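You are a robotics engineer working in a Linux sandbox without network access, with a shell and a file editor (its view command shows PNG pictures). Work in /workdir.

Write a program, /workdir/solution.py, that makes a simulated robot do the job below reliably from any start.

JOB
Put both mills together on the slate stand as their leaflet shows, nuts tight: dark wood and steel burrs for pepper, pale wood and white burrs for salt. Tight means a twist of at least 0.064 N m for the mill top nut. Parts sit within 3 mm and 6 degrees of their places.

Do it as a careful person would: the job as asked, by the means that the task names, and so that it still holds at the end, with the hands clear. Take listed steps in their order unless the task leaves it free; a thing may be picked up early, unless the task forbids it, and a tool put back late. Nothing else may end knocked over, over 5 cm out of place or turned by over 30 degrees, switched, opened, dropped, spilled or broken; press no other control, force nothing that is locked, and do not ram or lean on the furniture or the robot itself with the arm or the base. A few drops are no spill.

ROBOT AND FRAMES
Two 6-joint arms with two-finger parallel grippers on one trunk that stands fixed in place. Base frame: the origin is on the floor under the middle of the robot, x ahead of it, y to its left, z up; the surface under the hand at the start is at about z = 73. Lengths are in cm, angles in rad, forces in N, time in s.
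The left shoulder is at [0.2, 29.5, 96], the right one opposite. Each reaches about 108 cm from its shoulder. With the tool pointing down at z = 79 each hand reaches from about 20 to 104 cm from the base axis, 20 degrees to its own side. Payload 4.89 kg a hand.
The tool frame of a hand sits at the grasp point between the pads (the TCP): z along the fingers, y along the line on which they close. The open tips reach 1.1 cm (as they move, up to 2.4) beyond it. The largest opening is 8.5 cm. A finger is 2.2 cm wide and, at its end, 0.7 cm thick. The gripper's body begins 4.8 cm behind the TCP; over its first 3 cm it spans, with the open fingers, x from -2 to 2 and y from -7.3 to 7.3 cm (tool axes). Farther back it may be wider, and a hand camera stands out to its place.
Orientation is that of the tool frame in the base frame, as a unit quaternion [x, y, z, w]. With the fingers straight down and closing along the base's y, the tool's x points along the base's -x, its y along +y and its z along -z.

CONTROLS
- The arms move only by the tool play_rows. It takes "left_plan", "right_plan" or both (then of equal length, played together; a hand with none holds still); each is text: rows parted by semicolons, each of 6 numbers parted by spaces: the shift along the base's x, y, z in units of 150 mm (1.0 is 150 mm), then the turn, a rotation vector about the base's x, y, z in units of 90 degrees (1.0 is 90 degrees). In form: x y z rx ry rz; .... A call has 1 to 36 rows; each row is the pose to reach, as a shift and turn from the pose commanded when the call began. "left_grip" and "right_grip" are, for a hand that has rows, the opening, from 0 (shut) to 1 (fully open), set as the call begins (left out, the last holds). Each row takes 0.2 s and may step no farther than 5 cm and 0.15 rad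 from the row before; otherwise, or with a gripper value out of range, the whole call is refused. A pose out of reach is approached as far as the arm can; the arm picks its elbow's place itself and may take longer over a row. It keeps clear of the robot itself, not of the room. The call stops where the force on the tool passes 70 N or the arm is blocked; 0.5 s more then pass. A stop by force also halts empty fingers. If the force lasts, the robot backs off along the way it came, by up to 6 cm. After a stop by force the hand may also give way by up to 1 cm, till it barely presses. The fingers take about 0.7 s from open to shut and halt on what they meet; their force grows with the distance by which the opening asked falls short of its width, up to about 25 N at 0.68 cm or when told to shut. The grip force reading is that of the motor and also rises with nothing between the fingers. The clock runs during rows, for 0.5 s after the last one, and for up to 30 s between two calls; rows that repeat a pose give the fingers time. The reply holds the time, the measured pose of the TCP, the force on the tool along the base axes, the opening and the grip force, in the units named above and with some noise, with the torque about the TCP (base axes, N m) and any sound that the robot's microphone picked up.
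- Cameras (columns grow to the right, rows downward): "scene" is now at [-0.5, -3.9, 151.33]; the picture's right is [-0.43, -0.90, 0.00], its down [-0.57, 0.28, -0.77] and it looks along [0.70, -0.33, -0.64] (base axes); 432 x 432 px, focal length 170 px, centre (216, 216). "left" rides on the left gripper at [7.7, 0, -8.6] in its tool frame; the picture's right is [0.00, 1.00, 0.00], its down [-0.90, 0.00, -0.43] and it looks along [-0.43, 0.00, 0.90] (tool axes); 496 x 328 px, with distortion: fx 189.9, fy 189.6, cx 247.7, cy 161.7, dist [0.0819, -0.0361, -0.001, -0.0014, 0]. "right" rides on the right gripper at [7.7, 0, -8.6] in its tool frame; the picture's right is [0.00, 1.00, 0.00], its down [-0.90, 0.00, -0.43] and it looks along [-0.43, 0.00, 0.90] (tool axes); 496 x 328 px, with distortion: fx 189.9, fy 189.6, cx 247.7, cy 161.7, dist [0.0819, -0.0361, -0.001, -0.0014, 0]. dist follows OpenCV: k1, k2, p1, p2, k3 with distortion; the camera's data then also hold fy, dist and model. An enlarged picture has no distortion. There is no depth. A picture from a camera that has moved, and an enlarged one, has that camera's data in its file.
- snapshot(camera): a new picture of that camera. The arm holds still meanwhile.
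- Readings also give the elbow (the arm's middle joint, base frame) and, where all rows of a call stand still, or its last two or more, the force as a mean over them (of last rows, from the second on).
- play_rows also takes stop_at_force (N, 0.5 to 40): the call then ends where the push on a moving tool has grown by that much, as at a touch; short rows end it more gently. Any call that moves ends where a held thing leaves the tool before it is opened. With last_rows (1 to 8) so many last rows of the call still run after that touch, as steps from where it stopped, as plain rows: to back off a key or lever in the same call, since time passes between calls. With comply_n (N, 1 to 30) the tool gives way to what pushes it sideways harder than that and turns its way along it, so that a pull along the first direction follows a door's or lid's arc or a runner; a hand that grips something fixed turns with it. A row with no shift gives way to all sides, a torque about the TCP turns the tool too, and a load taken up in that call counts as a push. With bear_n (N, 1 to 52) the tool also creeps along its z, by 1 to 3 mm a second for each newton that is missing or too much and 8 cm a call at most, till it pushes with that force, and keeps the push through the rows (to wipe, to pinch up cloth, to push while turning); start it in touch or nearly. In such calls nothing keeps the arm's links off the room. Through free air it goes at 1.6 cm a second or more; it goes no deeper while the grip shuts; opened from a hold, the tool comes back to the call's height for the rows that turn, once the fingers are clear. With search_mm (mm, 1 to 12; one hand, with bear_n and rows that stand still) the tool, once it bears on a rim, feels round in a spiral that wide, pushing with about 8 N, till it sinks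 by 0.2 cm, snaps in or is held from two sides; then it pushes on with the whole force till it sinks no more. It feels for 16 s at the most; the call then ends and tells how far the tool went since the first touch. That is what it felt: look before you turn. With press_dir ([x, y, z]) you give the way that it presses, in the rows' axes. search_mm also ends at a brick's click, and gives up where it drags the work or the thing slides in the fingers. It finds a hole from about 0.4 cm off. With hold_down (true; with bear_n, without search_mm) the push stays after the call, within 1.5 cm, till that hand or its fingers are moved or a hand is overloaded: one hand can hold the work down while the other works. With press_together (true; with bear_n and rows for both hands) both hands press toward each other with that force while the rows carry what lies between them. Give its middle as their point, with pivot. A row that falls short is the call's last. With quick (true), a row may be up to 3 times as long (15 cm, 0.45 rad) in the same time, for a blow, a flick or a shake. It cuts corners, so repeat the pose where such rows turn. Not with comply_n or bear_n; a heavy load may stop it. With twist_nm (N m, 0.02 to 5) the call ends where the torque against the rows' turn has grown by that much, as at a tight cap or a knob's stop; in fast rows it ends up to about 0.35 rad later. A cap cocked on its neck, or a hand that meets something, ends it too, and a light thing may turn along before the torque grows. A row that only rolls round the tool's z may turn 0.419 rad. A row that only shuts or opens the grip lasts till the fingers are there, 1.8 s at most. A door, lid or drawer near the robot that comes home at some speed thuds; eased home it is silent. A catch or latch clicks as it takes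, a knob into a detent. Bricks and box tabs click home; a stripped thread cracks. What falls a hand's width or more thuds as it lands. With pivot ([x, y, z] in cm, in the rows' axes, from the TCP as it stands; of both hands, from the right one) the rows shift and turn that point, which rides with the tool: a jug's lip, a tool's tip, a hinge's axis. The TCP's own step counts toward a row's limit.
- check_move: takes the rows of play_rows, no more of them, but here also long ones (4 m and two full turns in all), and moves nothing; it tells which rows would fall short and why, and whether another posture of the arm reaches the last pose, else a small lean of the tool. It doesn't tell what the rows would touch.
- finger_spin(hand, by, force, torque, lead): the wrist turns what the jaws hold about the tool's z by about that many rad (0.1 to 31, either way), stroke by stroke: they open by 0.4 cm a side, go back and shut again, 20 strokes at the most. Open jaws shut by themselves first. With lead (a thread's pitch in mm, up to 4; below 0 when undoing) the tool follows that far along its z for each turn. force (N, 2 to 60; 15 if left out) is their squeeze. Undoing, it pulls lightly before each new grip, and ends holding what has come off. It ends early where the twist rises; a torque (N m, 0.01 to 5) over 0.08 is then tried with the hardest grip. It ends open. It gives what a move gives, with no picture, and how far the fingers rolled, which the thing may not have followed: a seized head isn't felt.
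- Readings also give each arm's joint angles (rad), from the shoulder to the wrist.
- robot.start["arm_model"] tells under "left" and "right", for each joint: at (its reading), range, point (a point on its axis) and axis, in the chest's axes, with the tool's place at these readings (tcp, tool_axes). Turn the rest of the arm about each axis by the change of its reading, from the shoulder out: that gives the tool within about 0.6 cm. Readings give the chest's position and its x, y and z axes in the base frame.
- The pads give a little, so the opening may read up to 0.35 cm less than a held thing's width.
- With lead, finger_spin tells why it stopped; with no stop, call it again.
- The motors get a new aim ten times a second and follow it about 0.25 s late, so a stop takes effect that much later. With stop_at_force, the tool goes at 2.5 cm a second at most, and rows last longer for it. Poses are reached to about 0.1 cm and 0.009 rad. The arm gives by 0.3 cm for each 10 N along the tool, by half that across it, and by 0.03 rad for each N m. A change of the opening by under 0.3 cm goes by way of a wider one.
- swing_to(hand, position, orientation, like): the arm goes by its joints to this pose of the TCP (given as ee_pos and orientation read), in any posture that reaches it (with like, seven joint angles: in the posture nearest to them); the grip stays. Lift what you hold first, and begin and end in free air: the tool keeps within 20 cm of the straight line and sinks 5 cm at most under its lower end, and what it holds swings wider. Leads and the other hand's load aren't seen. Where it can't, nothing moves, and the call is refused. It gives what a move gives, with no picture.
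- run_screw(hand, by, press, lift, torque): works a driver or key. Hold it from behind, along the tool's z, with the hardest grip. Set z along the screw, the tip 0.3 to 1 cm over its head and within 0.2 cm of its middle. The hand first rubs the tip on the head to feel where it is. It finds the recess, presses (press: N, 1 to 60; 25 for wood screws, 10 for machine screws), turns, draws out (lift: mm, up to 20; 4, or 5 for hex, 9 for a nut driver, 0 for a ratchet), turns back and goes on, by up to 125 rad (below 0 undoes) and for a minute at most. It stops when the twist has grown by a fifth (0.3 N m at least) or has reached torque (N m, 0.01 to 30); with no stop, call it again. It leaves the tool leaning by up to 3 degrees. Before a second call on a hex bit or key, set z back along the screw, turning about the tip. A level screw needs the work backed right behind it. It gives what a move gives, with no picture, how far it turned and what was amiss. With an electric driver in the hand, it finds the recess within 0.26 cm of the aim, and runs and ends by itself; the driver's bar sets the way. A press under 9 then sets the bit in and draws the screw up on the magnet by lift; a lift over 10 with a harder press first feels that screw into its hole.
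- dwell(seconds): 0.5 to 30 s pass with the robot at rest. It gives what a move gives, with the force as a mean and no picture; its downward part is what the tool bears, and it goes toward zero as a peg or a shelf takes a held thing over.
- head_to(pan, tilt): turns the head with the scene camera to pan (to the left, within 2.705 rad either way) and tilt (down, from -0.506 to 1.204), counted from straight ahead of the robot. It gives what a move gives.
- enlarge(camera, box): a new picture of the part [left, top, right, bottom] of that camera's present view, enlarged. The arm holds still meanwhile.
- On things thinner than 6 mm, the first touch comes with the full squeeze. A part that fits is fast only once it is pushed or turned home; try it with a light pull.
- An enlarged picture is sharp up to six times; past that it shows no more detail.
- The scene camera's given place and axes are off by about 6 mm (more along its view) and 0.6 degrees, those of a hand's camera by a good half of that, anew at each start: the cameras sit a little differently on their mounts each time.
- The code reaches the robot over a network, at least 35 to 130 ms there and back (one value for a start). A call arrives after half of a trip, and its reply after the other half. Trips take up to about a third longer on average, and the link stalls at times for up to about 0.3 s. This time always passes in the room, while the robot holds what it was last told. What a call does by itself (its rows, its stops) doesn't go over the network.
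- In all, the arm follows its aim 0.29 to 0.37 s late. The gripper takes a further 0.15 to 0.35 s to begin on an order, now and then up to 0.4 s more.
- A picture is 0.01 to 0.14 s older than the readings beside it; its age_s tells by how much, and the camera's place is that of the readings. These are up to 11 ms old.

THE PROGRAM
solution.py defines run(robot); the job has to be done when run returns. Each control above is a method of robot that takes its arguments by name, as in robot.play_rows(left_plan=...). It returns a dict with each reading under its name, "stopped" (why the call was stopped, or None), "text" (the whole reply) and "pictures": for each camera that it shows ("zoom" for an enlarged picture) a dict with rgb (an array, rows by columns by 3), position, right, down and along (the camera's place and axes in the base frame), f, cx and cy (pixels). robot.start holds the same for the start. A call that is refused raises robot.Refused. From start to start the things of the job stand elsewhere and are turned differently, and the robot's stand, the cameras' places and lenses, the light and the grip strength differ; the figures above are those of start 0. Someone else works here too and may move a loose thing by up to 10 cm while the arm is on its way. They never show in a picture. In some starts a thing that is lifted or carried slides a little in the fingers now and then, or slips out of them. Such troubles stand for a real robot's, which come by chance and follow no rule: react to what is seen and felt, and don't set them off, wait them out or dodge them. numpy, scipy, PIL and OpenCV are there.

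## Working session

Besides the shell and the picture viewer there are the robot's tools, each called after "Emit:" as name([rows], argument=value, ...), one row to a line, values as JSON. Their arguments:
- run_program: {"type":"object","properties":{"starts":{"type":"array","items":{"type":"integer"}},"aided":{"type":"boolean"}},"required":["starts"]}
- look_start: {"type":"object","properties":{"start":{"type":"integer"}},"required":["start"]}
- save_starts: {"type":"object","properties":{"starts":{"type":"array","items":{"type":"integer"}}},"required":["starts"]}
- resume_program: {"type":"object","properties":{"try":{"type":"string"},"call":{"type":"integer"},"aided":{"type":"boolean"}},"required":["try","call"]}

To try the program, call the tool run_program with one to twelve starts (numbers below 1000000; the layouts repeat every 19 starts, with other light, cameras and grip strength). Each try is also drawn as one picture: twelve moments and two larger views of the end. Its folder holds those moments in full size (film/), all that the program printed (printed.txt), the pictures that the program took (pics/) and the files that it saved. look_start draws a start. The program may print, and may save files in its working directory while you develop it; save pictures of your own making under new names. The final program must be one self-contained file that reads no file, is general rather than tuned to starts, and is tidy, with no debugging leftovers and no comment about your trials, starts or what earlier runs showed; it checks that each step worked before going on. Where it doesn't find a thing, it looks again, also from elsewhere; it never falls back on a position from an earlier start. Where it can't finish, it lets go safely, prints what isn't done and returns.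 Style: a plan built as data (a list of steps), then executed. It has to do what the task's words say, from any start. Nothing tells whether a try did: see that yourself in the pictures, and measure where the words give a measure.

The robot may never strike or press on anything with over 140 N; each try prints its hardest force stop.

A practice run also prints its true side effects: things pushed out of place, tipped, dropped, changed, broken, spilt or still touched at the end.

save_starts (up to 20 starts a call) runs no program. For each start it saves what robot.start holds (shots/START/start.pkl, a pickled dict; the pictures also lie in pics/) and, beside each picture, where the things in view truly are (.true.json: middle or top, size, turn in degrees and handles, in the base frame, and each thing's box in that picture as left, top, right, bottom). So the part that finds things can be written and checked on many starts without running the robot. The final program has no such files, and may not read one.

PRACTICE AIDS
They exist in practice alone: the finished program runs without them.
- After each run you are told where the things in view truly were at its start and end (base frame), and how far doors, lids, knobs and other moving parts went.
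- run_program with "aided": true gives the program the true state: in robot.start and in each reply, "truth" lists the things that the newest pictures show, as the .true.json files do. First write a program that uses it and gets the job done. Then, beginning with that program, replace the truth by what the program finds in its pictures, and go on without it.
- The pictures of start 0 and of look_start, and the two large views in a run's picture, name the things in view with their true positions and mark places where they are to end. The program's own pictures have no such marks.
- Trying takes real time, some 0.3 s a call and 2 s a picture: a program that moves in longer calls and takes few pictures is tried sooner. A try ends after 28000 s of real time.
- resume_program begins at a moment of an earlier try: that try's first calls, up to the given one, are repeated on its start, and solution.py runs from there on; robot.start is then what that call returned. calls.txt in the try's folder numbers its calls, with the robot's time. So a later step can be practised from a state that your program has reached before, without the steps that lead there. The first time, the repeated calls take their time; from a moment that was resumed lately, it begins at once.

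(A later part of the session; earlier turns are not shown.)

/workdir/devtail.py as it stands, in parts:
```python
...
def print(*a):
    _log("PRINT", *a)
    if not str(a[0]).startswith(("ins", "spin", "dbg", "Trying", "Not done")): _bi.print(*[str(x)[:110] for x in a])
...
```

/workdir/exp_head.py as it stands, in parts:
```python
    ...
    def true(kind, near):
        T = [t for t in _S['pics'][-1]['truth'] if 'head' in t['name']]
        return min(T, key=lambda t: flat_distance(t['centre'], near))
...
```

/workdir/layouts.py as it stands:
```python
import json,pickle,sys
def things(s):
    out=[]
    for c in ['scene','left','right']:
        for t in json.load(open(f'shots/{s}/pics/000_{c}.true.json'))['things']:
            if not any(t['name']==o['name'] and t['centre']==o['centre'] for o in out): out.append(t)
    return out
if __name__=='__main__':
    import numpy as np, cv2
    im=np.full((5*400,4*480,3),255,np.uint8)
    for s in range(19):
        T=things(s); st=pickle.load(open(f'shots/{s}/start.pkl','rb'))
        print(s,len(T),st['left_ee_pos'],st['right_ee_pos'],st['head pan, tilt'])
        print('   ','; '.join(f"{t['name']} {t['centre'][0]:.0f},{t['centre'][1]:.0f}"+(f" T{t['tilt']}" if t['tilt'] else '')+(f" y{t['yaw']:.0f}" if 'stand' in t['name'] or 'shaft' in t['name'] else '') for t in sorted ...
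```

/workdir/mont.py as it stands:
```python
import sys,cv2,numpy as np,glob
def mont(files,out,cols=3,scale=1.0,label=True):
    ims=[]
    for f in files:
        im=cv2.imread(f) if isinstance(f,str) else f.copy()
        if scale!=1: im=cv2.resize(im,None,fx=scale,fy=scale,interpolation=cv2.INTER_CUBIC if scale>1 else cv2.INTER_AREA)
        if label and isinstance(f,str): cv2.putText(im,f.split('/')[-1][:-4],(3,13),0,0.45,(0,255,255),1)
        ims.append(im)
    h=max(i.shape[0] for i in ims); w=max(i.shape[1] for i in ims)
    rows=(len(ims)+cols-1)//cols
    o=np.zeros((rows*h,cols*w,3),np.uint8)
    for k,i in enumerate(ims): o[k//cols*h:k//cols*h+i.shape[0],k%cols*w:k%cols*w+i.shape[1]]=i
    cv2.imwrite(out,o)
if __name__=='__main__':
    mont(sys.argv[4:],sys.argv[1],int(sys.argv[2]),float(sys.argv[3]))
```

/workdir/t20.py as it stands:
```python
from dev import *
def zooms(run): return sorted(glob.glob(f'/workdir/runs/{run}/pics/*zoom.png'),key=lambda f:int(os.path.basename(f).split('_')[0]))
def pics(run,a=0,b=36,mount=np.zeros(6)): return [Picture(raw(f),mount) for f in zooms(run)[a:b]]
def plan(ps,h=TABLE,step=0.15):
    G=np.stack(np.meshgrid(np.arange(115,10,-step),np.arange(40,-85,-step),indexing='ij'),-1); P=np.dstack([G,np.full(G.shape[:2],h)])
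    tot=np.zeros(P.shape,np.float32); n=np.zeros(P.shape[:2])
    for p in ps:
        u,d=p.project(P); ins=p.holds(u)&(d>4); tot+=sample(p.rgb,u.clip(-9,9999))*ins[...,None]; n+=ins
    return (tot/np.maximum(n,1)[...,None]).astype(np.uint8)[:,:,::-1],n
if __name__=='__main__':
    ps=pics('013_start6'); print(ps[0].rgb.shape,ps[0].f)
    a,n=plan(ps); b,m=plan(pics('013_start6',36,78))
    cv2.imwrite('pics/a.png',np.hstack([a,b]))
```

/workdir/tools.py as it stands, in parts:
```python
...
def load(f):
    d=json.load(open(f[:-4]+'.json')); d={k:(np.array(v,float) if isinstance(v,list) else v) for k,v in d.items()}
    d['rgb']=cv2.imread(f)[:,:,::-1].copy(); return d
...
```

```bash
cd /workdir; ls runs | tail -15; d=$(ls -d runs/*110* | tail -1); echo $d; ls $d; grep -vE "play_rows \{'right_grip|let_go|_accept  \(\) |dbg slide|photograph_|SOUND" $d/log.txt | grep -n -iE "spring" | cut -c1-220 | head -90
```

```text
017_start76
017_start77
017_start78
018_start100
018_start101
018_start102
018_start103
018_start104
018_start105
018_start106
018_start107
018_start108
018_start109
018_start110
018_start111
runs/018_start110
calls.txt
film.png
log.txt
pics.pkl
printed.txt
solution.py
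13:[64 t70]    _accept  (<spring None z0.00>, <spring None z0.00>) () -> ()  cpu0
14:[64 t70]    _search  (<spring None z0.00>, <spring None z0.00>) lying  list36 -> list9  cpu11
15:[64 t70]    _accept  (<spring None z0.00>, <spring None z0.00>) list5 -> ((<spring [ 59.77 -63.44  74.1 ] z1.00>, 1.25))  cpu0
16:[64 t70]    _accept  (<spring [ 59.77 -63.44  74.1 ] z1.00>, <spring None z0.00>) () -> ()  cpu0
17:[64 t70]    _accept  (<spring None z0.00>) () -> ()  cpu0
18:[64 t70]    _search  (<spring None z0.00>) on top  list36 -> list12  cpu11
19:[64 t70]    _accept  (<spring None z0.00>) list10 -> ((<spring [ 57.58 -33.02  75.97] z0.00>, 1.07))  cpu0
20:[64 t70]    examine  <spring [ 57.58 -33.02  75.97] z0.00>
21:[69 t110]     inspect  <spring [ 57.58 -33.02  75.97] z0.00> (, ) ->  <spring [ 55.61 -35.29  75.97] z0.00> cpu1
22:[69 t110]    _accept  (<spring [ 55.61 -35.29  75.97] z0.00>) list6 -> ()  cpu0
112:[218 t446]  fit  -1 spring
113:[218 t446]   find  spring -1
114:[218 t446]   choose  spring [ 62.32 -26.15  77.7 ]
115:[218 t446]   choose  -> (G[c2.9 <spring [ 59.77 -63.44  74.1 ] z1.00> pose[ 59.68 -62.39  76.22][-85. -30.] pitch-30], True)  cpu4
116:[218 t446]   examine  <spring [ 59.77 -63.44  74.1 ] z1.00>
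117:[224 t463]    inspect  <spring [ 59.77 -63.44  74.1 ] z1.00> (, ) ->  <spring [ 59.89 -63.66  74.1 ] z1.00> cpu1
119:[224 t463]  fit  -1 spring
120:[224 t463]   find  spring -1
121:[224 t463]   choose  spring [ 62.32 -26.15  77.7 ]
122:[224 t463]   choose  -> (G[c3.1 <spring [ 59.89 -63.66  74.1 ] z1.00> pose[ 59.89 -62.46  76.12][-90. -35.] pitch-35], True)  cpu4
123:[224 t463]   take  G[c3.1 <spring [ 59.89 -63.66  74.1 ] z1.00> pose[ 59.89 -62.46  76.12][-90. -35.] pitch-35]
126:[244 t517] PRINT ins spring -1 rise 0.6 left 0.56 False [  5. -35.] (0, 0)
127:[246 t520]   seated  <spring [ 62.32 -26.15  78.8 ] z1.00> -1
128:[249 t526] PRINT dbg glance spring [ 0.   0.  -0.3] 0.31
131:[249 t526]  fit  1 spring
132:[249 t526]   find  spring 1
133:[249 t526]   choose  spring [ 61.57 -35.32  77.7 ]
138:[262 t554]  fit  1 spring
143:[276 t587]   find  spring 1
144:[276 t587]   choose  spring [ 61.57 -35.32  77.7 ]
145:[276 t587]   choose  -> (G[c4.4 <spring [ 55.61 -35.29  75.97] z0.00> pose[ 55.73 -34.16  78.27][84. 20.] pitch-70], True)  cpu6
146:[276 t587]   take  G[c4.4 <spring [ 55.61 -35.29  75.97] z0.00> pose[ 55.73 -34.16  78.27][84. 20.] pitch-70]
147:[280 t600]    sighted <spring [ 55.61 -35.29  75.97] z0.00> () 0.30 ->  . cpu0
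148:[280 t600] PRINT Trying again: the spring is no longer where it was.
149:[282 t604]  fit  1 spring
150:[282 t604]   find  spring 1
155:[291 t623]     _search  (<spring [ 55.61 -35.29  75.97] z0.00>) lying  (, , ) -> list12  cpu1
156:[291 t623]     _search  (<spring [ 55.61 -35.29  75.97] z0.00>) on top  (, , ) -> list12  cpu3
157:[291 t623]     _accept  (<spring [ 55.61 -35.29  75.97] z0.00>) list21 -> ((<spring [ 70.65 -20.69  74.1 ] z1.00>, 1.54))  cpu0
158:[291 t623]     examine  <spring [ 70.65 -20.69  74.1 ] z1.00>
159:[298 t642]      inspect  <spring [ 70.65 -20.69  74.1 ] z1.00> (, ) ->  <spring [ 70.65 -20.69  74.1 ] z1.00> cpu0
160:[298 t642]     _accept  (<spring [ 70.65 -20.69  74.1 ] z1.00>) list16 -> ((<spring [ 64.39 -55.15  74.1 ] z1.00>, 0.98))  cpu0
161:[298 t642]     examine  <spring [ 64.39 -55.15  74.1 ] z1.00>
162:[305 t659]      inspect  <spring [ 64.39 -55.15  74.1 ] z1.00> (, ) ->  <spring [ 64.39 -55.15  74.1 ] z1.00> cpu0
163:[305 t659]     _accept  (<spring [ 64.39 -55.15  74.1 ] z1.00>) list12 -> ((<spring [ 55.91 -13.11  73.57] z0.00>, 0.92))  cpu0
164:[305 t659]     examine  <spring [ 55.91 -13.11  73.57] z0.00>
165:[311 t676]      inspect  <spring [ 55.91 -13.11  73.57] z0.00> (, ) ->  <spring [ 55.91 -13.11  73.57] z0.00> cpu0
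166:[311 t676]     _accept  (<spring [ 55.91 -13.11  73.57] z0.00>) list9 -> ((<spring [ 72.72 -31.69  75.17] z0.00>, 0.85))  cpu0
167:[311 t676]     examine  <spring [ 72.72 -31.69  75.17] z0.00>
168:[319 t694]      inspect  <spring [ 72.72 -31.69  75.17] z0.00> (, ) ->  <spring [ 72.72 -31.69  75.17] z0.00> cpu1
169:[319 t694]     _accept  (<spring [ 72.72 -31.69  75.17] z0.00>) list7 -> ((<spring [ 68.28 -48.59  75.27] z0.00>, 0.82))  cpu0
170:[319 t694]     examine  <spring [ 68.28 -48.59  75.27] z0.00>
171:[327 t710]      inspect  <spring [ 68.28 -48.59  75.27] z0.00> (, ) ->  <spring [ 68.28 -48.59  75.27] z0.00> cpu0
172:[327 t710]     _accept  (<spring [ 68.28 -48.59  75.27] z0.00>) list6 -> ((<spring [ 57.9  -33.69  75.97] z0.00>, 0.80))  cpu0
173:[327 t710]     examine  <spring [ 57.9  -33.69  75.97] z0.00>
174:[333 t722]      inspect  <spring [ 57.9  -33.69  75.97] z0.00> (, ) ->  <spring [ 57.59 -34.28  75.97] z0.00> cpu0
175:[333 t722]     _accept  (<spring [ 57.59 -34.28  75.97] z0.00>) ((0.77, spring, [ 66.13 -50.21  75.27], ), (0.69, spring, [ 67.56 -48.99  75.27], )) -> ()  cpu0
176:[333 t722]   choose  spring [ 61.57 -35.32  77.7 ]
177:[333 t722] PRINT Trying again: the fingers cannot get at the spring.
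178:[335 t727]  fit  1 spring
179:[335 t727]   find  spring 1
183:[344 t744]     _search  (<spring [ 57.59 -34.28  75.97] z0.00>) lying  (, , ) -> list9  cpu3
184:[344 t744]     _search  (<spring [ 57.59 -34.28  75.97] z0.00>) on top  (, , ) -> list12  cpu3
185:[344 t744]     _accept  (<spring [ 57.59 -34.28  75.97] z0.00>) list11 -> ((<spring [ 72.8  -32.3   75.17] z0.00>, 0.97))  cpu0
186:[344 t744]     examine  <spring [ 72.8  -32.3   75.17] z0.00>
187:[350 t764]      inspect  <spring [ 72.8  -32.3   75.17] z0.00> (, ) ->  <spring [ 72.8  -32.3   75.17] z0.00> cpu0
188:[350 t764]     _accept  (<spring [ 72.8  -32.3   75.17] z0.00>) list6 -> ((<spring [ 70.8  -28.94  74.1 ] z1.00>, 0.95))  cpu0
189:[350 t764]     examine  <spring [ 70.8  -28.94  74.1 ] z1.00>
190:[356 t776]      inspect  <spring [ 70.8  -28.94  74.1 ] z1.00> (, ) ->  <spring [ 70.8  -28.94  74.1 ] z1.00> cpu0
191:[356 t776]     _accept  (<spring [ 70.8  -28.94  74.1 ] z1.00>) list5 -> ((<spring [ 57.53 -33.25  75.97] z0.00>, 0.87))  cpu0
192:[356 t776]     examine  <spring [ 57.53 -33.25  75.97] z0.00>
193:[362 t788]      inspect  <spring [ 57.53 -33.25  75.97] z0.00> (, ) ->  <spring [ 57.68 -34.47  75.97] z0.00> cpu1
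194:[362 t788]     _accept  (<spring [ 57.68 -34.47  75.97] z0.00>) ((0.78, spring, [ 58.35 -36.83  75.97], ), (0.78, spring, [ 56.18 -36.33  75.97], )) -> ()  cpu0
195:[362 t788]   choose  spring [ 61.57 -35.32  77.7 ]
196:[362 t788] PRINT Trying again: the fingers cannot get at the spring.
197:[364 t793]  fit  1 spring
198:[364 t793]   find  spring 1
204:[373 t809]     _search  (<spring [ 57.68 -34.47  75.97] z0.00>) lying  (, , ) -> ((0.68, spring, [ 70.76 -28.83  73.  ], ), (0.62, spring, [ 72.04 -42.93  73.  ], ), (0.51, spring, [ 72.15 -24.93  73.  ], ))  cpu3
205:[373 t809]     _search  (<spring [ 57.68 -34.47  75.97] z0.00>) on top  (, , ) -> list12  cpu3
206:[373 t809]     _accept  (<spring [ 57.68 -34.47  75.97] z0.00>) list11 -> ((<spring [ 67.8  -48.93  75.8 ] z1.00>, 1.10))  cpu0
207:[373 t809]     examine  <spring [ 67.8  -48.93  75.8 ] z1.00>
208:[378 t827]      inspect  <spring [ 67.8  -48.93  75.8 ] z1.00> (, ) ->  <spring [ 67.8  -48.93  75.8 ] z1.00> cpu0
209:[378 t827]     _accept  (<spring [ 67.8  -48.93  75.8 ] z1.00>) list9 -> ((<spring [ 57.64 -33.2   75.97] z0.00>, 0.94))  cpu0
210:[378 t827]     examine  <spring [ 57.64 -33.2   75.97] z0.00>
211:[384 t841]      inspect  <spring [ 57.64 -33.2   75.97] z0.00> (, ) ->  <spring [ 57.73 -33.84  75.97] z0.00> cpu1
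212:[384 t841]     _accept  (<spring [ 57.73 -33.84  75.97] z0.00>) list6 -> ()  cpu0
213:[384 t841]   choose  spring [ 61.57 -35.32  77.7 ]
214:[384 t841] PRINT Trying again: the fingers cannot get at the spring.
215:[386 t846]  fit  1 spring
216:[386 t846]   find  spring 1
```

```bash
cd /workdir; cat dev.py | head -60; sed -n 1,30p t22.py; ls shots | head -30; ls shots/0 shots/0/pics
```

```text
import json,cv2,numpy as np,glob,pickle,os,time,sys
np.set_printoptions(precision=3,suppress=True,linewidth=170)
for f in sorted(glob.glob('/workdir/src/*.py')): exec(compile(open(f).read(),f,'exec'))
from mont import mont
def raw(f):
    d=json.load(open(f[:-4]+'.json')); d={k:(np.array(v,float) if isinstance(v,list) else v) for k,v in d.items()}
    d['rgb']=cv2.imread(f)[:,:,::-1].copy(); return d
def draw(pic,items,scale=2,im=None,col=(0,255,0)):
    if im is None: im=cv2.resize(np.ascontiguousarray(pic.rgb[:,:,::-1]),None,fx=scale,fy=scale,interpolation=cv2.INTER_CUBIC)
    for shape,o,F in items:
        P,T,w=shape.edges(o,F,pic.eye,96)
        u,z=pic.project(P)
        for q,ww in zip((u+0.5)*scale-0.5,w):
            if np.all(np.abs(q)<5000): cv2.circle(im,(int(round(q[0])),int(round(q[1]))),0 if scale<2 else 1,col if ww>0.75 else (255,128,0),-1)
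    return im
MOUNTS=pickle.load(open('/workdir/mounts.pkl','rb'))
def survey(st,cal=True):
    return [Picture(raw(f),MOUNTS[st] if cal else np.zeros(6)) for f in sorted(glob.glob(f'/workdir/runs/010_start{st}/pics/*zoom.png'))[:24]]
def truth(st):
    from layouts import things
    T=pickle.load(open(f'/workdir/runs/010_start{st}/truth.pkl','rb'))
    for t in things(st):
        if not any(t['name']==o['name'] and np.linalg.norm(np.array(t['centre'])-o['centre'])<0.5 for o in T): T.append(t)
    return T

NAME={'steel burr shaft':STEEL_SHAFT,'ceramic burr shaft':WHITE_SHAFT,'steel burr ring':STEEL_RING,'ceramic burr ring':WHITE_RING,'foot ring':FOOT_RING,'burr spring':BURR_SPRING,'pepper mill body':DARK_BODY,'salt mill body':PALE_BODY,'top bearing':TOP_BEARING,'pepper mill head':DARK_HEAD,'salt mill head':PALE_HEAD,'mill top nut':TOP_NUT}
KIND={k.name:k for k in NAME.values()}
import re,itertools
class Shot(dict):
    __getattr__=dict.get
    def pic(s): return Picture(raw(s['file']),s['mount'])
def shots(run):
    D=[Shot(d) for d in pickle.load(open(f'/workdir/runs/{run}/pics.pkl','rb'))]
    fs=sorted(glob.glob(f'/workdir/runs/{run}/pics/*zoom.png'),key=lambda f:int(os.path.basename(f).split('_')[0]))
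    assert len(fs)==len(D),(len(fs),len(D))
    for d,f in zip(D,fs): d['file']=f; d['what'],d['args']=d['stack'][-1]; d['run']=run
    return D
def groups(run,what):
    out=[]
    for k,g in itertools.groupby(shots(run),key=lambda d:(d.what,d.args,str(d.stack[:-1]))):
        if k[0]==what: out.append(list(g))
    return out
def parse(args):
    m=re.search(r'<([a-z ]+) \[([^\]]*)\] z(\S+)>',args); return KIND[m[1]],np.array(m[2].split(),float),float(m[3])
# offline first survey on the 013/012 pictures
from t20 import *
from layouts import things
import resource
KINDS=[k for _,ks in MILLS.values() for k in ks]
RUNS={st:f'013_start{st}' for st in (0,1,3,4,9,11,13,15,16,6,7,18)}; RUNS.update({2:'012_start2',5:'012_start5'})
def first(st,run=None):
    run=run or RUNS[st]; ps=pics(run); B=Bench(MILLS.values()); B.fitted={-1:[],1:[]}; t=[time.time()]
    B.find_room(ps); B.find_stand(ps); t.append(time.time())
    a=78 if run in('013_start6','013_start7') else 36
    m=None if run=='013_start18' else B.calibrate(list(zip(pics(run,a,a+10),[-1,1]*5)))
    if m is not None:
        for p in ps: p.remount(m)
    B.find_room(ps); B.find_holders(ps); t.append(time.time())
    W={}
    for batch in B.propose(ps,0.9,False): W.update(batch); t.append(time.time())
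    t.append(time.time())
    T=truth(st) if st<12 else things(st)
    S=[t for t in T if 'stand' in t['name']][0]
    print(st,'t',np.diff(t).round(0),'MB',resource.getrusage(0).ru_maxrss//1024,'walls',[w.origin[:2].round(1).tolist() for w in B.walls],'stand',((B.stand.origin-S['centre'])[:2].round(2),round(np.degrees(B.stand.yaw)-S['yaw'],1)),m is not None,'hold',[h.sure and round(np.degrees(h.yaw)) for h in B.holders])
    out=[]
    for p in B.loose:
        if not p.sure: out.append('MISSING '+p.kind.name); continue
        c=[t for t in T if NAME.get(t['name']) is p.kind]
        d=min([np.linalg.norm(p.middle-t['centre']) for t in c]+[99])
        if d>0.4 or W[p]<1.2 or p.axis[2]<.99: out.append(f'{p.kind.name} {p.middle.round(1)} d{d:.2f} m{W[p]:.2f} z{p.axis[2]:.1f}')
    print('    ',len(T),out)
    pickle.dump([(x.origin,x.frame,x.sure) for x in [B.leaflet,B.stand,*B.holders]]+[[(p.kind.name,p.origin,p.frame,p.sure) for p in B.loose],[(w.origin,w.frame) for w in B.walls],m],open(f'/workdir/bench{st}.pkl','wb'))
def bench(st):
    B=Bench(MILLS.values()); D=pickle.load(open(f'/workdir/bench{st}.pkl','rb')); B.fitted={-1:[],1:[]}
0
1
10
11
12
13
14
15
16
17
18
2
3
4
5
6
7
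8
9
shots/0:
pics
start.pkl

shots/0/pics:
000_left.json
000_left.png
000_left.true.json
000_right.json
000_right.png
000_right.true.json
000_scene.json
000_scene.png
000_scene.true.json
```

```bash
cd /workdir; d=runs/018_start110; grep -vE "play_rows \{'right_grip|let_go|_accept  \(\) |dbg slide|SOUND" $d/log.txt | sed -n '131,143p;216,330p' | sed -E 's/ +/ /g' | cut -c1-200
```

```text
[249 t526] seated -> True cpu0
[249 t526] fit -> True cpu5
[249 t526] fit 1 spring
[249 t526] find spring 1
[249 t526] choose spring [ 61.57 -35.32 77.7 ]
[249 t526] choose -> (G[c1.1 <pale head [ 51.41 -35.01 74.7 ] z1.00> pose[ 51.41 -35.01 75.64][0. 0.] pitch0], False) cpu6
[249 t526] take G[c1.1 <pale head [ 51.41 -35.01 74.7 ] z1.00> pose[ 51.41 -35.01 75.64][0. 0.] pitch0]
[253 t538] sighted <pale head [ 51.41 -35.01 74.7 ] z1.00> () 0.70 -> [ 51.41 -35.03 73. ] . cpu0
[262 t554] fit -> False cpu6
[262 t554] fit 1 spring
[262 t554] set_down 
[266 t565] play_rows {'stop_at_force': 4} [41.92, -28.0, 75.59] w 4.76 gf 22.2 f [-0.1, -0.3, 1.6] m [-0.04, -0.01, -0.01] stopped in row 13 (right hand): the force on the tool changed by as much as w
[268 t569] examine <pale head [ 41.95 -27.99 74.7 ] z1.00>
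[378 t827] inspect <spring [ 67.8 -48.93 75.8 ] z1.00> (, ) -> <spring [ 67.8 -48.93 75.8 ] z1.00> cpu0
[378 t827] _accept (<spring [ 67.8 -48.93 75.8 ] z1.00>) list9 -> ((<spring [ 57.64 -33.2 75.97] z0.00>, 0.94)) cpu0
[378 t827] examine <spring [ 57.64 -33.2 75.97] z0.00>
[384 t841] inspect <spring [ 57.64 -33.2 75.97] z0.00> (, ) -> <spring [ 57.73 -33.84 75.97] z0.00> cpu1
[384 t841] _accept (<spring [ 57.73 -33.84 75.97] z0.00>) list6 -> () cpu0
[384 t841] choose spring [ 61.57 -35.32 77.7 ]
[384 t841] PRINT Trying again: the fingers cannot get at the spring.
[386 t846] fit 1 spring
[386 t846] find spring 1
[386 t846] photograph_around [ 57.73 -33.84 75.97]
[395 t861] photograph_around -> (, , ) cpu0
[395 t861] search (, , ) 0.80
[395 t861] sighted <thing [ 61.95 -30.74 74.17] z1.00> (, , ) 0.60 -> [ 61.89 -30.72 73. ] . cpu0
[395 t861] sighted <thing [ 73.43 -35.44 73.8 ] z1.00> (, , ) 0.60 -> [ 73.44 -35.48 73. ] . cpu0
[395 t861] sighted <top nut [ 48.52 -41.13 73.8 ] z1.00> (, , ) 0.60 -> [ 48.51 -41.2 73. ] . cpu0
[395 t861] sighted <top nut [ 58.54 -16.86 73.8 ] z1.00> (, , ) 0.60 -> [ 58.52 -16.9 73. ] . cpu0
[395 t861] _search (<spring [ 57.73 -33.84 75.97] z0.00>) lying (, , ) -> list7 cpu3
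[395 t861] _search (<spring [ 57.73 -33.84 75.97] z0.00>) on top (, , ) -> list12 cpu2
[395 t861] _accept (<spring [ 57.73 -33.84 75.97] z0.00>) list9 -> ((<spring [ 67.87 -48.89 75.8 ] z1.00>, 0.94)) cpu0
[395 t861] examine <spring [ 67.87 -48.89 75.8 ] z1.00>
[401 t880] inspect <spring [ 67.87 -48.89 75.8 ] z1.00> (, ) -> <spring [ 67.87 -48.89 75.8 ] z1.00> cpu0
[401 t880] _accept (<spring [ 67.87 -48.89 75.8 ] z1.00>) list8 -> ((<spring [ 72.99 -31.96 75.7 ] z1.00>, 0.93)) cpu0
[401 t880] examine <spring [ 72.99 -31.96 75.7 ] z1.00>
[409 t896] inspect <spring [ 72.99 -31.96 75.7 ] z1.00> (, ) -> <spring [ 72.99 -31.96 75.7 ] z1.00> cpu0
[409 t896] _accept (<spring [ 72.99 -31.96 75.7 ] z1.00>) ((0.88, spring, [ 56.46 -33.39 75.97], ), (0.88, spring, [ 58.67 -33.15 75.97], ), (0.88, spring, [ 56.48 -33.42 75.97], ), (0.72, spring, [ 5
[409 t896] examine <spring [ 57.56 -33.27 75.97] z0.00>
[415 t909] inspect <spring [ 57.56 -33.27 75.97] z0.00> (, ) -> <spring [ 57.56 -33.27 75.97] z0.00> cpu1
[415 t909] _accept (<spring [ 57.56 -33.27 75.97] z0.00>) ((0.72, spring, [ 58.37 -36.9 75.97], )) -> ((<spring [ 57.32 -36.56 75.97] z0.00>, 0.72)) cpu0
[415 t909] examine <spring [ 57.32 -36.56 75.97] z0.00>
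[419 t917] inspect <spring [ 57.32 -36.56 75.97] z0.00> (, ) -> <spring [ 57.32 -36.56 75.97] z0.00> cpu1
[419 t917] _accept (<spring [ 57.32 -36.56 75.97] z0.00>) () -> () cpu0
[419 t917] photograph_table list6
[465 t948] photograph_table -> list36 cpu1
[465 t948] search list36 0.90
[465 t948] sighted <thing [ 61.95 -30.74 74.17] z1.00> list36 0.60 -> [ 61.89 -30.68 73. ] . cpu1
[465 t948] sighted <thing [ 73.43 -35.44 73.8 ] z1.00> list36 0.60 -> [ 73.48 -35.42 73. ] . cpu0
[465 t948] sighted <thing [ 73.8 -17.48 73.8 ] z1.00> list36 0.60 -> [ 73.8 -17.48 73. ] . cpu0
[465 t948] sighted <dark body [81.04 -2.69 76.8 ] z1.00> list36 0.60 -> [81.02 -2.67 73. ] . cpu0
[465 t948] sighted <top bearing [ 67.99 -48.93 73.85] z1.00> list36 0.60 -> [ 67.99 -48.89 73. ] . cpu0
[465 t948] sighted <dark head [61.72 -8.43 74.7 ] z1.00> list36 0.60 -> [61.74 -8.43 73. ] . cpu0
[465 t948] sighted <top nut [ 48.52 -41.13 73.8 ] z1.00> list36 0.60 -> [ 48.54 -41.14 73. ] . cpu0
[465 t948] sighted <pale body [ 43.12 -48.93 76.8 ] z1.00> list36 0.60 -> [ 43.12 -48.94 73. ] . cpu0
[465 t948] sighted <top bearing [61.09 -0.29 73.85] z1.00> list36 0.60 -> [61.11 -0.29 73. ] . cpu0
[465 t948] sighted <pale head [ 41.97 -28.01 74.7 ] z1.00> list36 0.60 -> [ 41.97 -27.98 73. ] . cpu0
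[465 t948] sighted <top nut [ 58.54 -16.86 73.8 ] z1.00> list36 0.60 -> [ 58.56 -16.84 73. ] . cpu0
[465 t948] _search (<spring [ 57.32 -36.56 75.97] z0.00>) lying list36 -> ((0.32, spring, [ 65.92 -50.13 73. ], )) cpu4
[465 t948] _search (<spring [ 57.32 -36.56 75.97] z0.00>) on top list36 -> list12 cpu7
[465 t948] _accept (<spring [ 57.32 -36.56 75.97] z0.00>) list11 -> ((<spring [ 73.14 -31.81 75.7 ] z1.00>, 1.07)) cpu0
[465 t948] examine <spring [ 73.14 -31.81 75.7 ] z1.00>
[472 t978] inspect <spring [ 73.14 -31.81 75.7 ] z1.00> (, ) -> <spring [ 73.14 -31.81 75.7 ] z1.00> cpu0
[472 t978] _accept (<spring [ 73.14 -31.81 75.7 ] z1.00>) list10 -> ((<spring [ 73.79 -20.96 75.7 ] z1.00>, 1.06)) cpu0
[472 t978] examine <spring [ 73.79 -20.96 75.7 ] z1.00>
[478 t990] inspect <spring [ 73.79 -20.96 75.7 ] z1.00> (, ) -> <spring [ 73.79 -20.96 75.7 ] z1.00> cpu0
[478 t990] _accept (<spring [ 73.79 -20.96 75.7 ] z1.00>) list6 -> ((<spring [60.86 0.34 75.27] z0.00>, 0.98)) cpu0
[478 t990] examine <spring [60.86 0.34 75.27] z0.00>
[485 t1004] inspect <spring [60.86 0.34 75.27] z0.00> (, ) -> <spring [60.49 0.01 75.8 ] z1.00> cpu0
[485 t1004] _accept (<spring [60.49 0.01 75.8 ] z1.00>) ((0.98, spring, [ 56.5 -32.94 75.97], ), (0.98, spring, [ 58.68 -33.14 75.97], ), (0.92, spring, [ 56.48 -33.23 75.97], )) -> () cpu0
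[485 t1004] choose spring [ 61.57 -35.32 77.7 ]
[485 t1004] choose -> (G[c2.2 <spring [60.49 0.01 75.8 ] z1.00> pose[60.61 0.01 77.54][0. 5.] pitch5], True) cpu7
[485 t1004] take G[c2.2 <spring [60.49 0.01 75.8 ] z1.00> pose[60.61 0.01 77.54][0. 5.] pitch5]
[493 t1031] insert 1
[496 t1042] follow_slide 
[502 t1057] PRINT ins spring 1 rise 3.6 left 3.58 False [5. 5.] (0, 0)
[504 t1060] seated <spring [ 61.57 -35.32 78.8 ] z1.00> 1
[508 t1068] PRINT dbg glance spring [ 0. 0. -0.22] 0.34
[508 t1068] seated -> True cpu0
[508 t1068] fit -> True cpu33
[508 t1068] fit -1 dark body
[508 t1068] find dark body -1
[508 t1068] choose dark body [ 62.32 -26.15 77. ]
[508 t1068] choose -> (G[c2.0 <dark body [81.04 -2.69 76.8 ] z1.00> pose[80.98 -2.68 80.14][-10. -25.] pitch-25], True) cpu4
[508 t1068] take G[c2.0 <dark body [81.04 -2.69 76.8 ] z1.00> pose[80.98 -2.68 80.14][-10. -25.] pitch-25]
[512 t1080] sighted <dark body [81.04 -2.69 76.8 ] z1.00> () 0.70 -> [81. -2.69 73. ] . cpu0
[520 t1094] insert -1
[523 t1104] follow_slide 
[530 t1125] play_rows {'stop_at_force': 5} [62.18, -26.1, 84.11] w 4.72 gf 32.0 f [0.5, -0.6, 1.9] m [0.04, -0.07, -0.02] stopped in row 30 (right hand): the force on the tool changed by as much as wa
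[530 t1125] PRINT ins dark body -1 rise 0.0 left 0.03 True [ 5. -25.] (0, 0)
[532 t1128] seated <dark body [ 62.32 -26.15 80.8 ] z1.00> -1
[534 t1131] PRINT dbg glance dark body [-0.01 -0.04 -0.11] 0.47
[534 t1131] seated -> True cpu0
[534 t1131] fit -> True cpu5
[534 t1131] fit 1 pale body
[534 t1131] find pale body 1
[534 t1131] choose pale body [ 61.57 -35.32 77. ]
[534 t1131] choose -> (G[c2.0 <pale body [ 43.12 -48.93 76.8 ] z1.00> pose[ 43.19 -48.93 80.14][ 0. 25.] pitch25], True) cpu4
[534 t1131] take G[c2.0 <pale body [ 43.12 -48.93 76.8 ] z1.00> pose[ 43.19 -48.93 80.14][ 0. 25.] pitch25]
[537 t1140] sighted <pale body [ 43.12 -48.93 76.8 ] z1.00> () 0.70 -> [ 43.11 -48.98 73. ] . cpu0
[546 t1156] insert 1
[548 t1164] follow_slide 
[552 t1180] play_rows {'stop_at_force': 5} [61.76, -35.37, 84.16] w 4.68 gf 29.2 f [-0.2, 0.4, 0.4] m [-0.03, -0.01, 0.0] stopped in row 31 (right hand): the force on the tool changed by as much as wa
[552 t1180] PRINT ins pale body 1 rise 0.0 left -0.0 True [ 5. 25.] (0, 0)
[554 t1184] seated <pale body [ 61.57 -35.32 80.8 ] z1.00> 1
[557 t1190] PRINT dbg glance pale body [0.02 0.03 0. ] 0.47
[557 t1190] seated -> True cpu0
[557 t1190] fit -> True cpu5
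[557 t1190] fit -1 top bearing
[557 t1190] find top bearing -1
[557 t1190] choose top bearing [ 62.32 -26.15 83.8 ]
[557 t1190] choose -> (G[c1.2 <top bearing [61.09 -0.29 73.85] z1.00> pose[61.09 -0.29 76.15][0. 0.] pitch0], True) cpu9
[557 t1190] take G[c1.2 <top bearing [61.09 -0.29 73.85] z1.00> pose[61.09 -0.29 76.15][0. 0.] pitch0]
[561 t1206] sighted <top bearing [61.09 -0.29 73.85] z1.00> () 0.70 -> [61.11 -0.31 73. ] . cpu0
[565 t1215] insert -1
[568 t1224] follow_slide 
[571 t1232] PRINT ins top bearing -1 rise 0.3 left 0.36 False [5. 0.] (0, 0)
[573 t1235] seated <top bearing [ 62.32 -26.15 84.65] z1.00> -1
[575 t1239] PRINT dbg glance top bearing [ 0. 0. -0.15] 0.38
[575 t1239] seated -> True cpu0
[575 t1239] fit -> True cpu10
[575 t1239] fit 1 top bearing
[575 t1239] find top bearing 1
[575 t1239] choose top bearing [ 61.57 -35.32 83.8 ]
[575 t1239] choose -> (G[c1.2 <top bearing [ 67.99 -48.93 73.85] z1.00> pose[ 67.99 -48.93 76.15][0. 0.] pitch0], True) cpu4
[575 t1239] take G[c1.2 <top bearing [ 67.99 -48.93 73.85] z1.00> pose[ 67.99 -48.93 76.15][0. 0.] pitch0]
[579 t1250] sighted <top bearing [ 67.99 -48.93 73.85] z1.00> () 0.70 -> [ 67.95 -48.98 73. ] . cpu0
[585 t1262] insert 1
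```

Emit:
look_start(start=110)

```text
t: 0.0
left_ee_pos: [55.87, -4.4, 103.18]
left_orientation: [0.0, 1.0, 0.0, 0.0]
left_ft_force: [0.3, 0.5, 0.1]
left_moment: [0.0, 0.03, 0.0]
left_width: 8.53
left_grip_force: 0.1
left_joint angles: [0.552, 0.443, 0.0, 1.307, 1.751, 1.571, 0.552]
left_elbow: [21.25, 31.99, 134.5]
right_ee_pos: [39.02, -47.4, 102.46]
right_orientation: [0.0, 1.0, 0.0, 0.0]
right_ft_force: [1.0, 0.0, 0.7]
right_moment: [-0.03, -0.01, 0.04]
right_width: 8.52
right_grip_force: 0.0
right_joint angles: [-0.574, -0.431, 0.0, 2.206, 1.775, 1.571, -0.576]
right_elbow: [-8.46, -31.76, 134.58]
chest position: [-0.0, 0.01, 96.02]
chest axes: [[1.0, 0.0004, 0.0], [-0.0004, 1.0, 0.0], [0.0, 0.0, 1.0]]
head pan, tilt: [-0.298, 0.89]
pictures: runs/019_start110/pics/000_scene.png, runs/019_start110/pics/000_right.png, runs/019_start110/pics/000_left.png
```

View /workdir/runs/019_start110/pics/000_left.png

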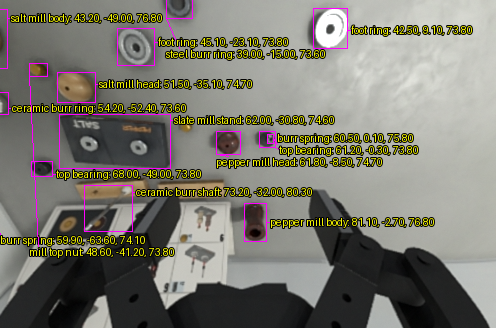

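View /workdir/runs/019_start110/pics/000_right.png

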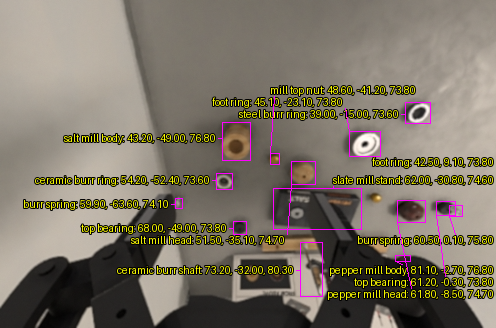

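```bash
cd /workdir; python - <<'E'
import json,glob
for s in range(19):
    seen=[]
    for f in glob.glob(f'/workdir/shots/{s}/pics/*.true.json'):
        d=json.load(open(f)); d=d if isinstance(d,list) else d.get('things',d)
        for t in d:
            if 'spring' in t['name']:
                c=tuple(t.get('centre') or t.get('middle'))
                if c not in seen: seen.append(c)
    print(s,seen)
E
```

```text
0 [(55.8, 13.3, 73.6), (51.7, -56.2, 74.1)]
1 [(47.3, -12.3, 74.1), (73.5, -30.2, 74.1)]
2 [(77.5, 4.4, 74.1), (80.5, -53.5, 74.1)]
3 [(63.9, -4.9, 74.1), (77.4, -29.1, 74.1)]
4 [(56.7, -2.8, 74.1), (82.0, -14.4, 74.1)]
5 [(66.4, -31.0, 74.1)]
6 [(65.2, -37.2, 74.1), (73.9, -59.3, 74.1)]
7 [(48.6, -24.3, 74.1), (56.4, -46.4, 74.1)]
8 [(72.7, -36.4, 74.1), (61.6, -45.1, 74.1)]
9 [(62.9, -8.1, 74.1), (68.7, -52.4, 74.1)]
10 [(47.1, -28.0, 74.1), (72.0, -49.8, 74.1)]
11 [(63.2, -42.7, 74.1), (48.2, -55.5, 74.1)]
12 [(52.6, -25.2, 74.1), (64.4, -3.5, 74.1)]
13 [(70.1, -1.5, 74.1), (72.6, -34.7, 75.7)]
14 [(56.1, -31.3, 74.1), (61.0, -45.7, 74.1)]
15 [(60.5, 0.1, 75.8), (59.9, -63.6, 74.1)]
16 [(59.6, -51.0, 74.1), (67.4, -58.1, 74.1)]
17 [(79.0, -20.1, 74.1)]
18 [(63.9, -5.9, 74.1), (56.7, -23.3, 74.1)]
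```

```bash
cd /workdir; grep -h "PRINT ins top nut" runs/018_*/log.txt runs/017_*/log.txt runs/016_*/log.txt | sed -E 's/.*left //' | cut -d' ' -f1,2 | sort | uniq -c; d=runs/018_start101; n=$(grep -n "PRINT ins top nut" $d/log.txt | head -1 | cut -d: -f1); sed -n "$((n-12)),\$p" $d/log.txt | grep -vE "_accept  \(\) |photograph_|sighted .* 0.60" | sed -E 's/ +/ /g' | cut -c1-260 | head -70
```

```text
      1 0.6 True
      1 0.61 True
      1 0.62 True
      1 0.63 True
      7 0.64 True
      7 0.65 True
      4 0.66 True
      2 0.67 True
      1 0.85 True
[452 t958] fit -1 top nut
[452 t958] find top nut -1
[452 t958] choose top nut [ 67.06 -18.31 88. ]
[452 t958] choose -> (G[c1.3 <top nut [ 43.05 -27.44 73.8 ] z1.00> pose[ 43.05 -27.44 75.81][0. 0.] pitch0], True) cpu4
[452 t958] take G[c1.3 <top nut [ 43.05 -27.44 73.8 ] z1.00> pose[ 43.05 -27.44 75.81][0. 0.] pitch0]
[455 t968] play_rows {'right_grip': 0.37058823529411766} [43.08, -27.39, 82.33] w 3.18 gf 0.2 f [0.0, 0.2, -0.1] m [0.0, -0.02, -0.01] {}
[456 t968] sighted <top nut [ 43.05 -27.44 73.8 ] z1.00> () 0.70 -> [ 43.05 -27.42 73. ] . cpu0
[464 t981] play_rows {'right_grip': 0.14705882352941177} [43.1, -27.44, 75.75] w 1.98 gf 32.6 f [0.0, 0.0, -0.6] m [0.03, 0.02, -0.01] {}
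[465 t983] insert -1
[468 t991] follow_slide 
[469 t991] PRINT dbg slide top nut 0.15 0.44
[471 t995] play_rows {'stop_at_force': 3} [67.07, -18.1, 91.6] w 1.98 gf 32.5 f [0.5, 0.1, 0.4] m [0.01, -0.02, -0.01] stopped in row 8 (right hand): the force on the tool changed by as much as was asked; the commanded pose now lies on the row's lin {}
[471 t995] PRINT ins top nut -1 rise 0.0 left 0.85 True [5. 0.] (0, 0)
[471 t995] screw -1
[472 t1016] finger_spin {'hand': 'right', 'by': 25, 'force': 25, 'torque': 0.1, 'lead': 1.0} [67.07, -18.05, 91.27] w 0.0 gf 29.6 f [-1.0, 1.0, 0.0] m [0.01, -0.02, -0.02] the grip shut on nothing {'fingers rolled': 2.618, 'strokes': 2}
[472 t1016] screw -> False cpu0
[472 t1016] let_go 
[473 t1017] play_rows {'right_grip': 0.1411764705882353} [67.07, -18.05, 91.27] w 1.21 gf 0.0 f [-0.7, -0.1, 0.4] m [-0.01, 0.0, 0.05] {}
[474 t1019] seated <top nut [ 67.06 -18.31 88.8 ] z1.00> -1
[477 t1024] PRINT dbg glance top nut [-0.2 0.11 -0.97] 0.2
[479 t1029] PRINT dbg glance top nut [-0.03 -0.07 -0.86] 0.16
[479 t1029] PRINT dbg seated top nut [-0.26 -0.23 -0.73] 0.21 13.5
[479 t1029] seated -> False cpu1
[479 t1029] PRINT Trying again: the top nut is not in its place.
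[479 t1029] let_go 
[480 t1030] play_rows {'right_grip': 0.2835294117647059} [64.03, -17.16, 97.55] w 2.39 gf 0.0 f [-0.6, 0.3, 0.0] m [0.01, 0.02, 0.01] {}
[481 t1032] fit -1 top nut
[481 t1032] find top nut -1
[482 t1034] play_rows {'right_grip': 1.0} [64.03, -17.1, 100.56] w 8.51 gf 0.0 f [-0.2, 0.5, 0.9] m [0.02, 0.0, 0.01] {}
[490 t1051] search (, , ) 0.80
[490 t1051] _search (<top nut [ 67.06 -18.31 88.8 ] z1.00>) upright (, , ) -> list7 cpu1
[490 t1051] _search (<top nut [ 67.06 -18.31 88.8 ] z1.00>) lying (, , ) -> list12 cpu3
[490 t1051] _search (<top nut [ 67.06 -18.31 88.8 ] z1.00>) on top (, , ) -> list12 cpu3
[490 t1051] _search (<top nut [ 67.06 -18.31 88.8 ] z1.00>) leaning (, , ) -> list16 cpu33
[490 t1051] _accept (<top nut [ 67.06 -18.31 88.8 ] z1.00>) list17 -> ((<top nut [72.22 -7.71 73.8 ] z1.00>, 1.90)) cpu0
[490 t1051] examine <top nut [72.22 -7.71 73.8 ] z1.00>
[497 t1098] inspect <top nut [72.22 -7.71 73.8 ] z1.00> (, ) -> <top nut [72.11 -7.64 73.8 ] z-1.00> cpu3
[497 t1098] _accept (<top nut [72.11 -7.64 73.8 ] z-1.00>) () -> () cpu0
[497 t1098] choose top nut [ 67.06 -18.31 88. ]
[497 t1098] choose -> (G[c1.3 <top nut [ 45.64 -18.25 73.8 ] z1.00> pose[ 45.64 -18.25 75.81][0. 0.] pitch0], True) cpu4
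[497 t1098] take G[c1.3 <top nut [ 45.64 -18.25 73.8 ] z1.00> pose[ 45.64 -18.25 75.81][0. 0.] pitch0]
[501 t1113] play_rows {'right_grip': 0.37058823529411766} [45.62, -18.19, 82.43] w 3.14 gf 0.2 f [-0.4, 0.7, 0.4] m [0.04, -0.02, -0.01] {}
[502 t1113] sighted <top nut [ 45.64 -18.25 73.8 ] z1.00> () 0.70 -> [ 45.67 -18.25 73. ] . cpu0
[510 t1126] play_rows {'right_grip': 0.14705882352941177} [45.66, -18.32, 75.79] w 1.99 gf 28.9 f [-0.1, -0.8, 0.2] m [0.02, 0.02, -0.02] {}
[511 t1128] play_rows {'stop_at_force': 12} [45.72, -18.33, 78.11] w 1.21 gf 0.1 f [0.3, -0.7, -0.1] m [0.0, -0.02, 0.0] stopped in row 8 (right hand): the held thing left the tool; the commanded pose is now the measured one {}
[511 t1128] PRINT Trying again: the top nut slipped out of the fingers.
[511 t1128] let_go 
[512 t1129] play_rows {'right_grip': 0.2835294117647059} [45.7, -18.31, 78.16] w 2.42 gf 0.1 f [-0.1, 0.0, -0.5] m [-0.02, -0.01, 0.0] {}
[513 t1131] fit -1 top nut
[513 t1131] find top nut -1
[515 t1135] play_rows {'right_grip': 1.0} [45.71, -18.2, 96.7] w 8.52 gf 0.1 f [-0.3, 0.1, -0.2] m [-0.02, 0.02, 0.02] {}
[523 t1150] search (, , ) 0.80
[523 t1150] _search (<top nut [ 45.73 -18.33 76.12] z1.00>) upright (, , ) -> list12 cpu1
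[523 t1150] _search (<top nut [ 45.73 -18.33 76.12] z1.00>) lying (, , ) -> list12 cpu3
[523 t1150] _search (<top nut [ 45.73 -18.33 76.12] z1.00>) on top (, , ) -> list6 cpu1
[523 t1150] _search (<top nut [ 45.73 -18.33 76.12] z1.00>) leaning (, , ) -> list17 cpu14
[523 t1150] _accept (<top nut [ 45.73 -18.33 76.12] z1.00>) list16 -> ((<top nut [ 45.71 -18.36 73.8 ] z1.00>, 2.11)) cpu0
[523 t1150] examine <top nut [ 45.71 -18.36 73.8 ] z1.00>
[528 t1177] inspect <top nut [ 45.71 -18.36 73.8 ] z1.00> (, ) -> <top nut [ 45.73 -18.31 73.8 ] z1.00> cpu1
[528 t1177] _accept (<top nut [ 45.73 -18.31 73.8 ] z1.00>) () -> () cpu0
[528 t1177] choose top nut [ 67.06 -18.31 88. ]
[528 t1177] choose -> (G[c1.3 <top nut [ 45.73 -18.31 73.8 ] z1.00> pose[ 45.73 -18.31 75.81][0. 0.] pitch0], True) cpu4
[528 t1177] take G[c1.3 <top nut [ 45.73 -18.31 73.8 ] z1.00> pose[ 45.73 -18.31 75.81][0. 0.] pitch0]
[531 t1187] play_rows {'right_grip': 0.37058823529411766} [45.79, -18.32, 82.28] w 3.16 gf 0.0 f [-0.1, -0.4, 0.3] m [0.0, 0.0, 0.02] {}
[534 t1193] play_rows {'right_grip': 0.14705882352941177} [45.72, -18.32, 75.79] w 1.91 gf 28.9 f [0.5, -1.0, 0.6] m [0.01, -0.05, 0.02] {}
[535 t1196] insert -1
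[538 t1204] follow_slide 
[539 t1204] PRINT dbg slide top nut 0.08 0.36
[542 t1210] play_rows {'stop_at_force': 3} [67.03, -18.34, 91.46] w 1.91 gf 28.7 f [1.0, 0.0, 0.6] m [-0.06, -0.05, -0.01] stopped in row 11 (right hand): the force on the tool changed by as much as was asked; the commanded pose now lies on the row's li {}
[542 t1210] PRINT ins top nut -1 rise 0.0 left 0.67 True [ 5. -0.] (0, 0)
```

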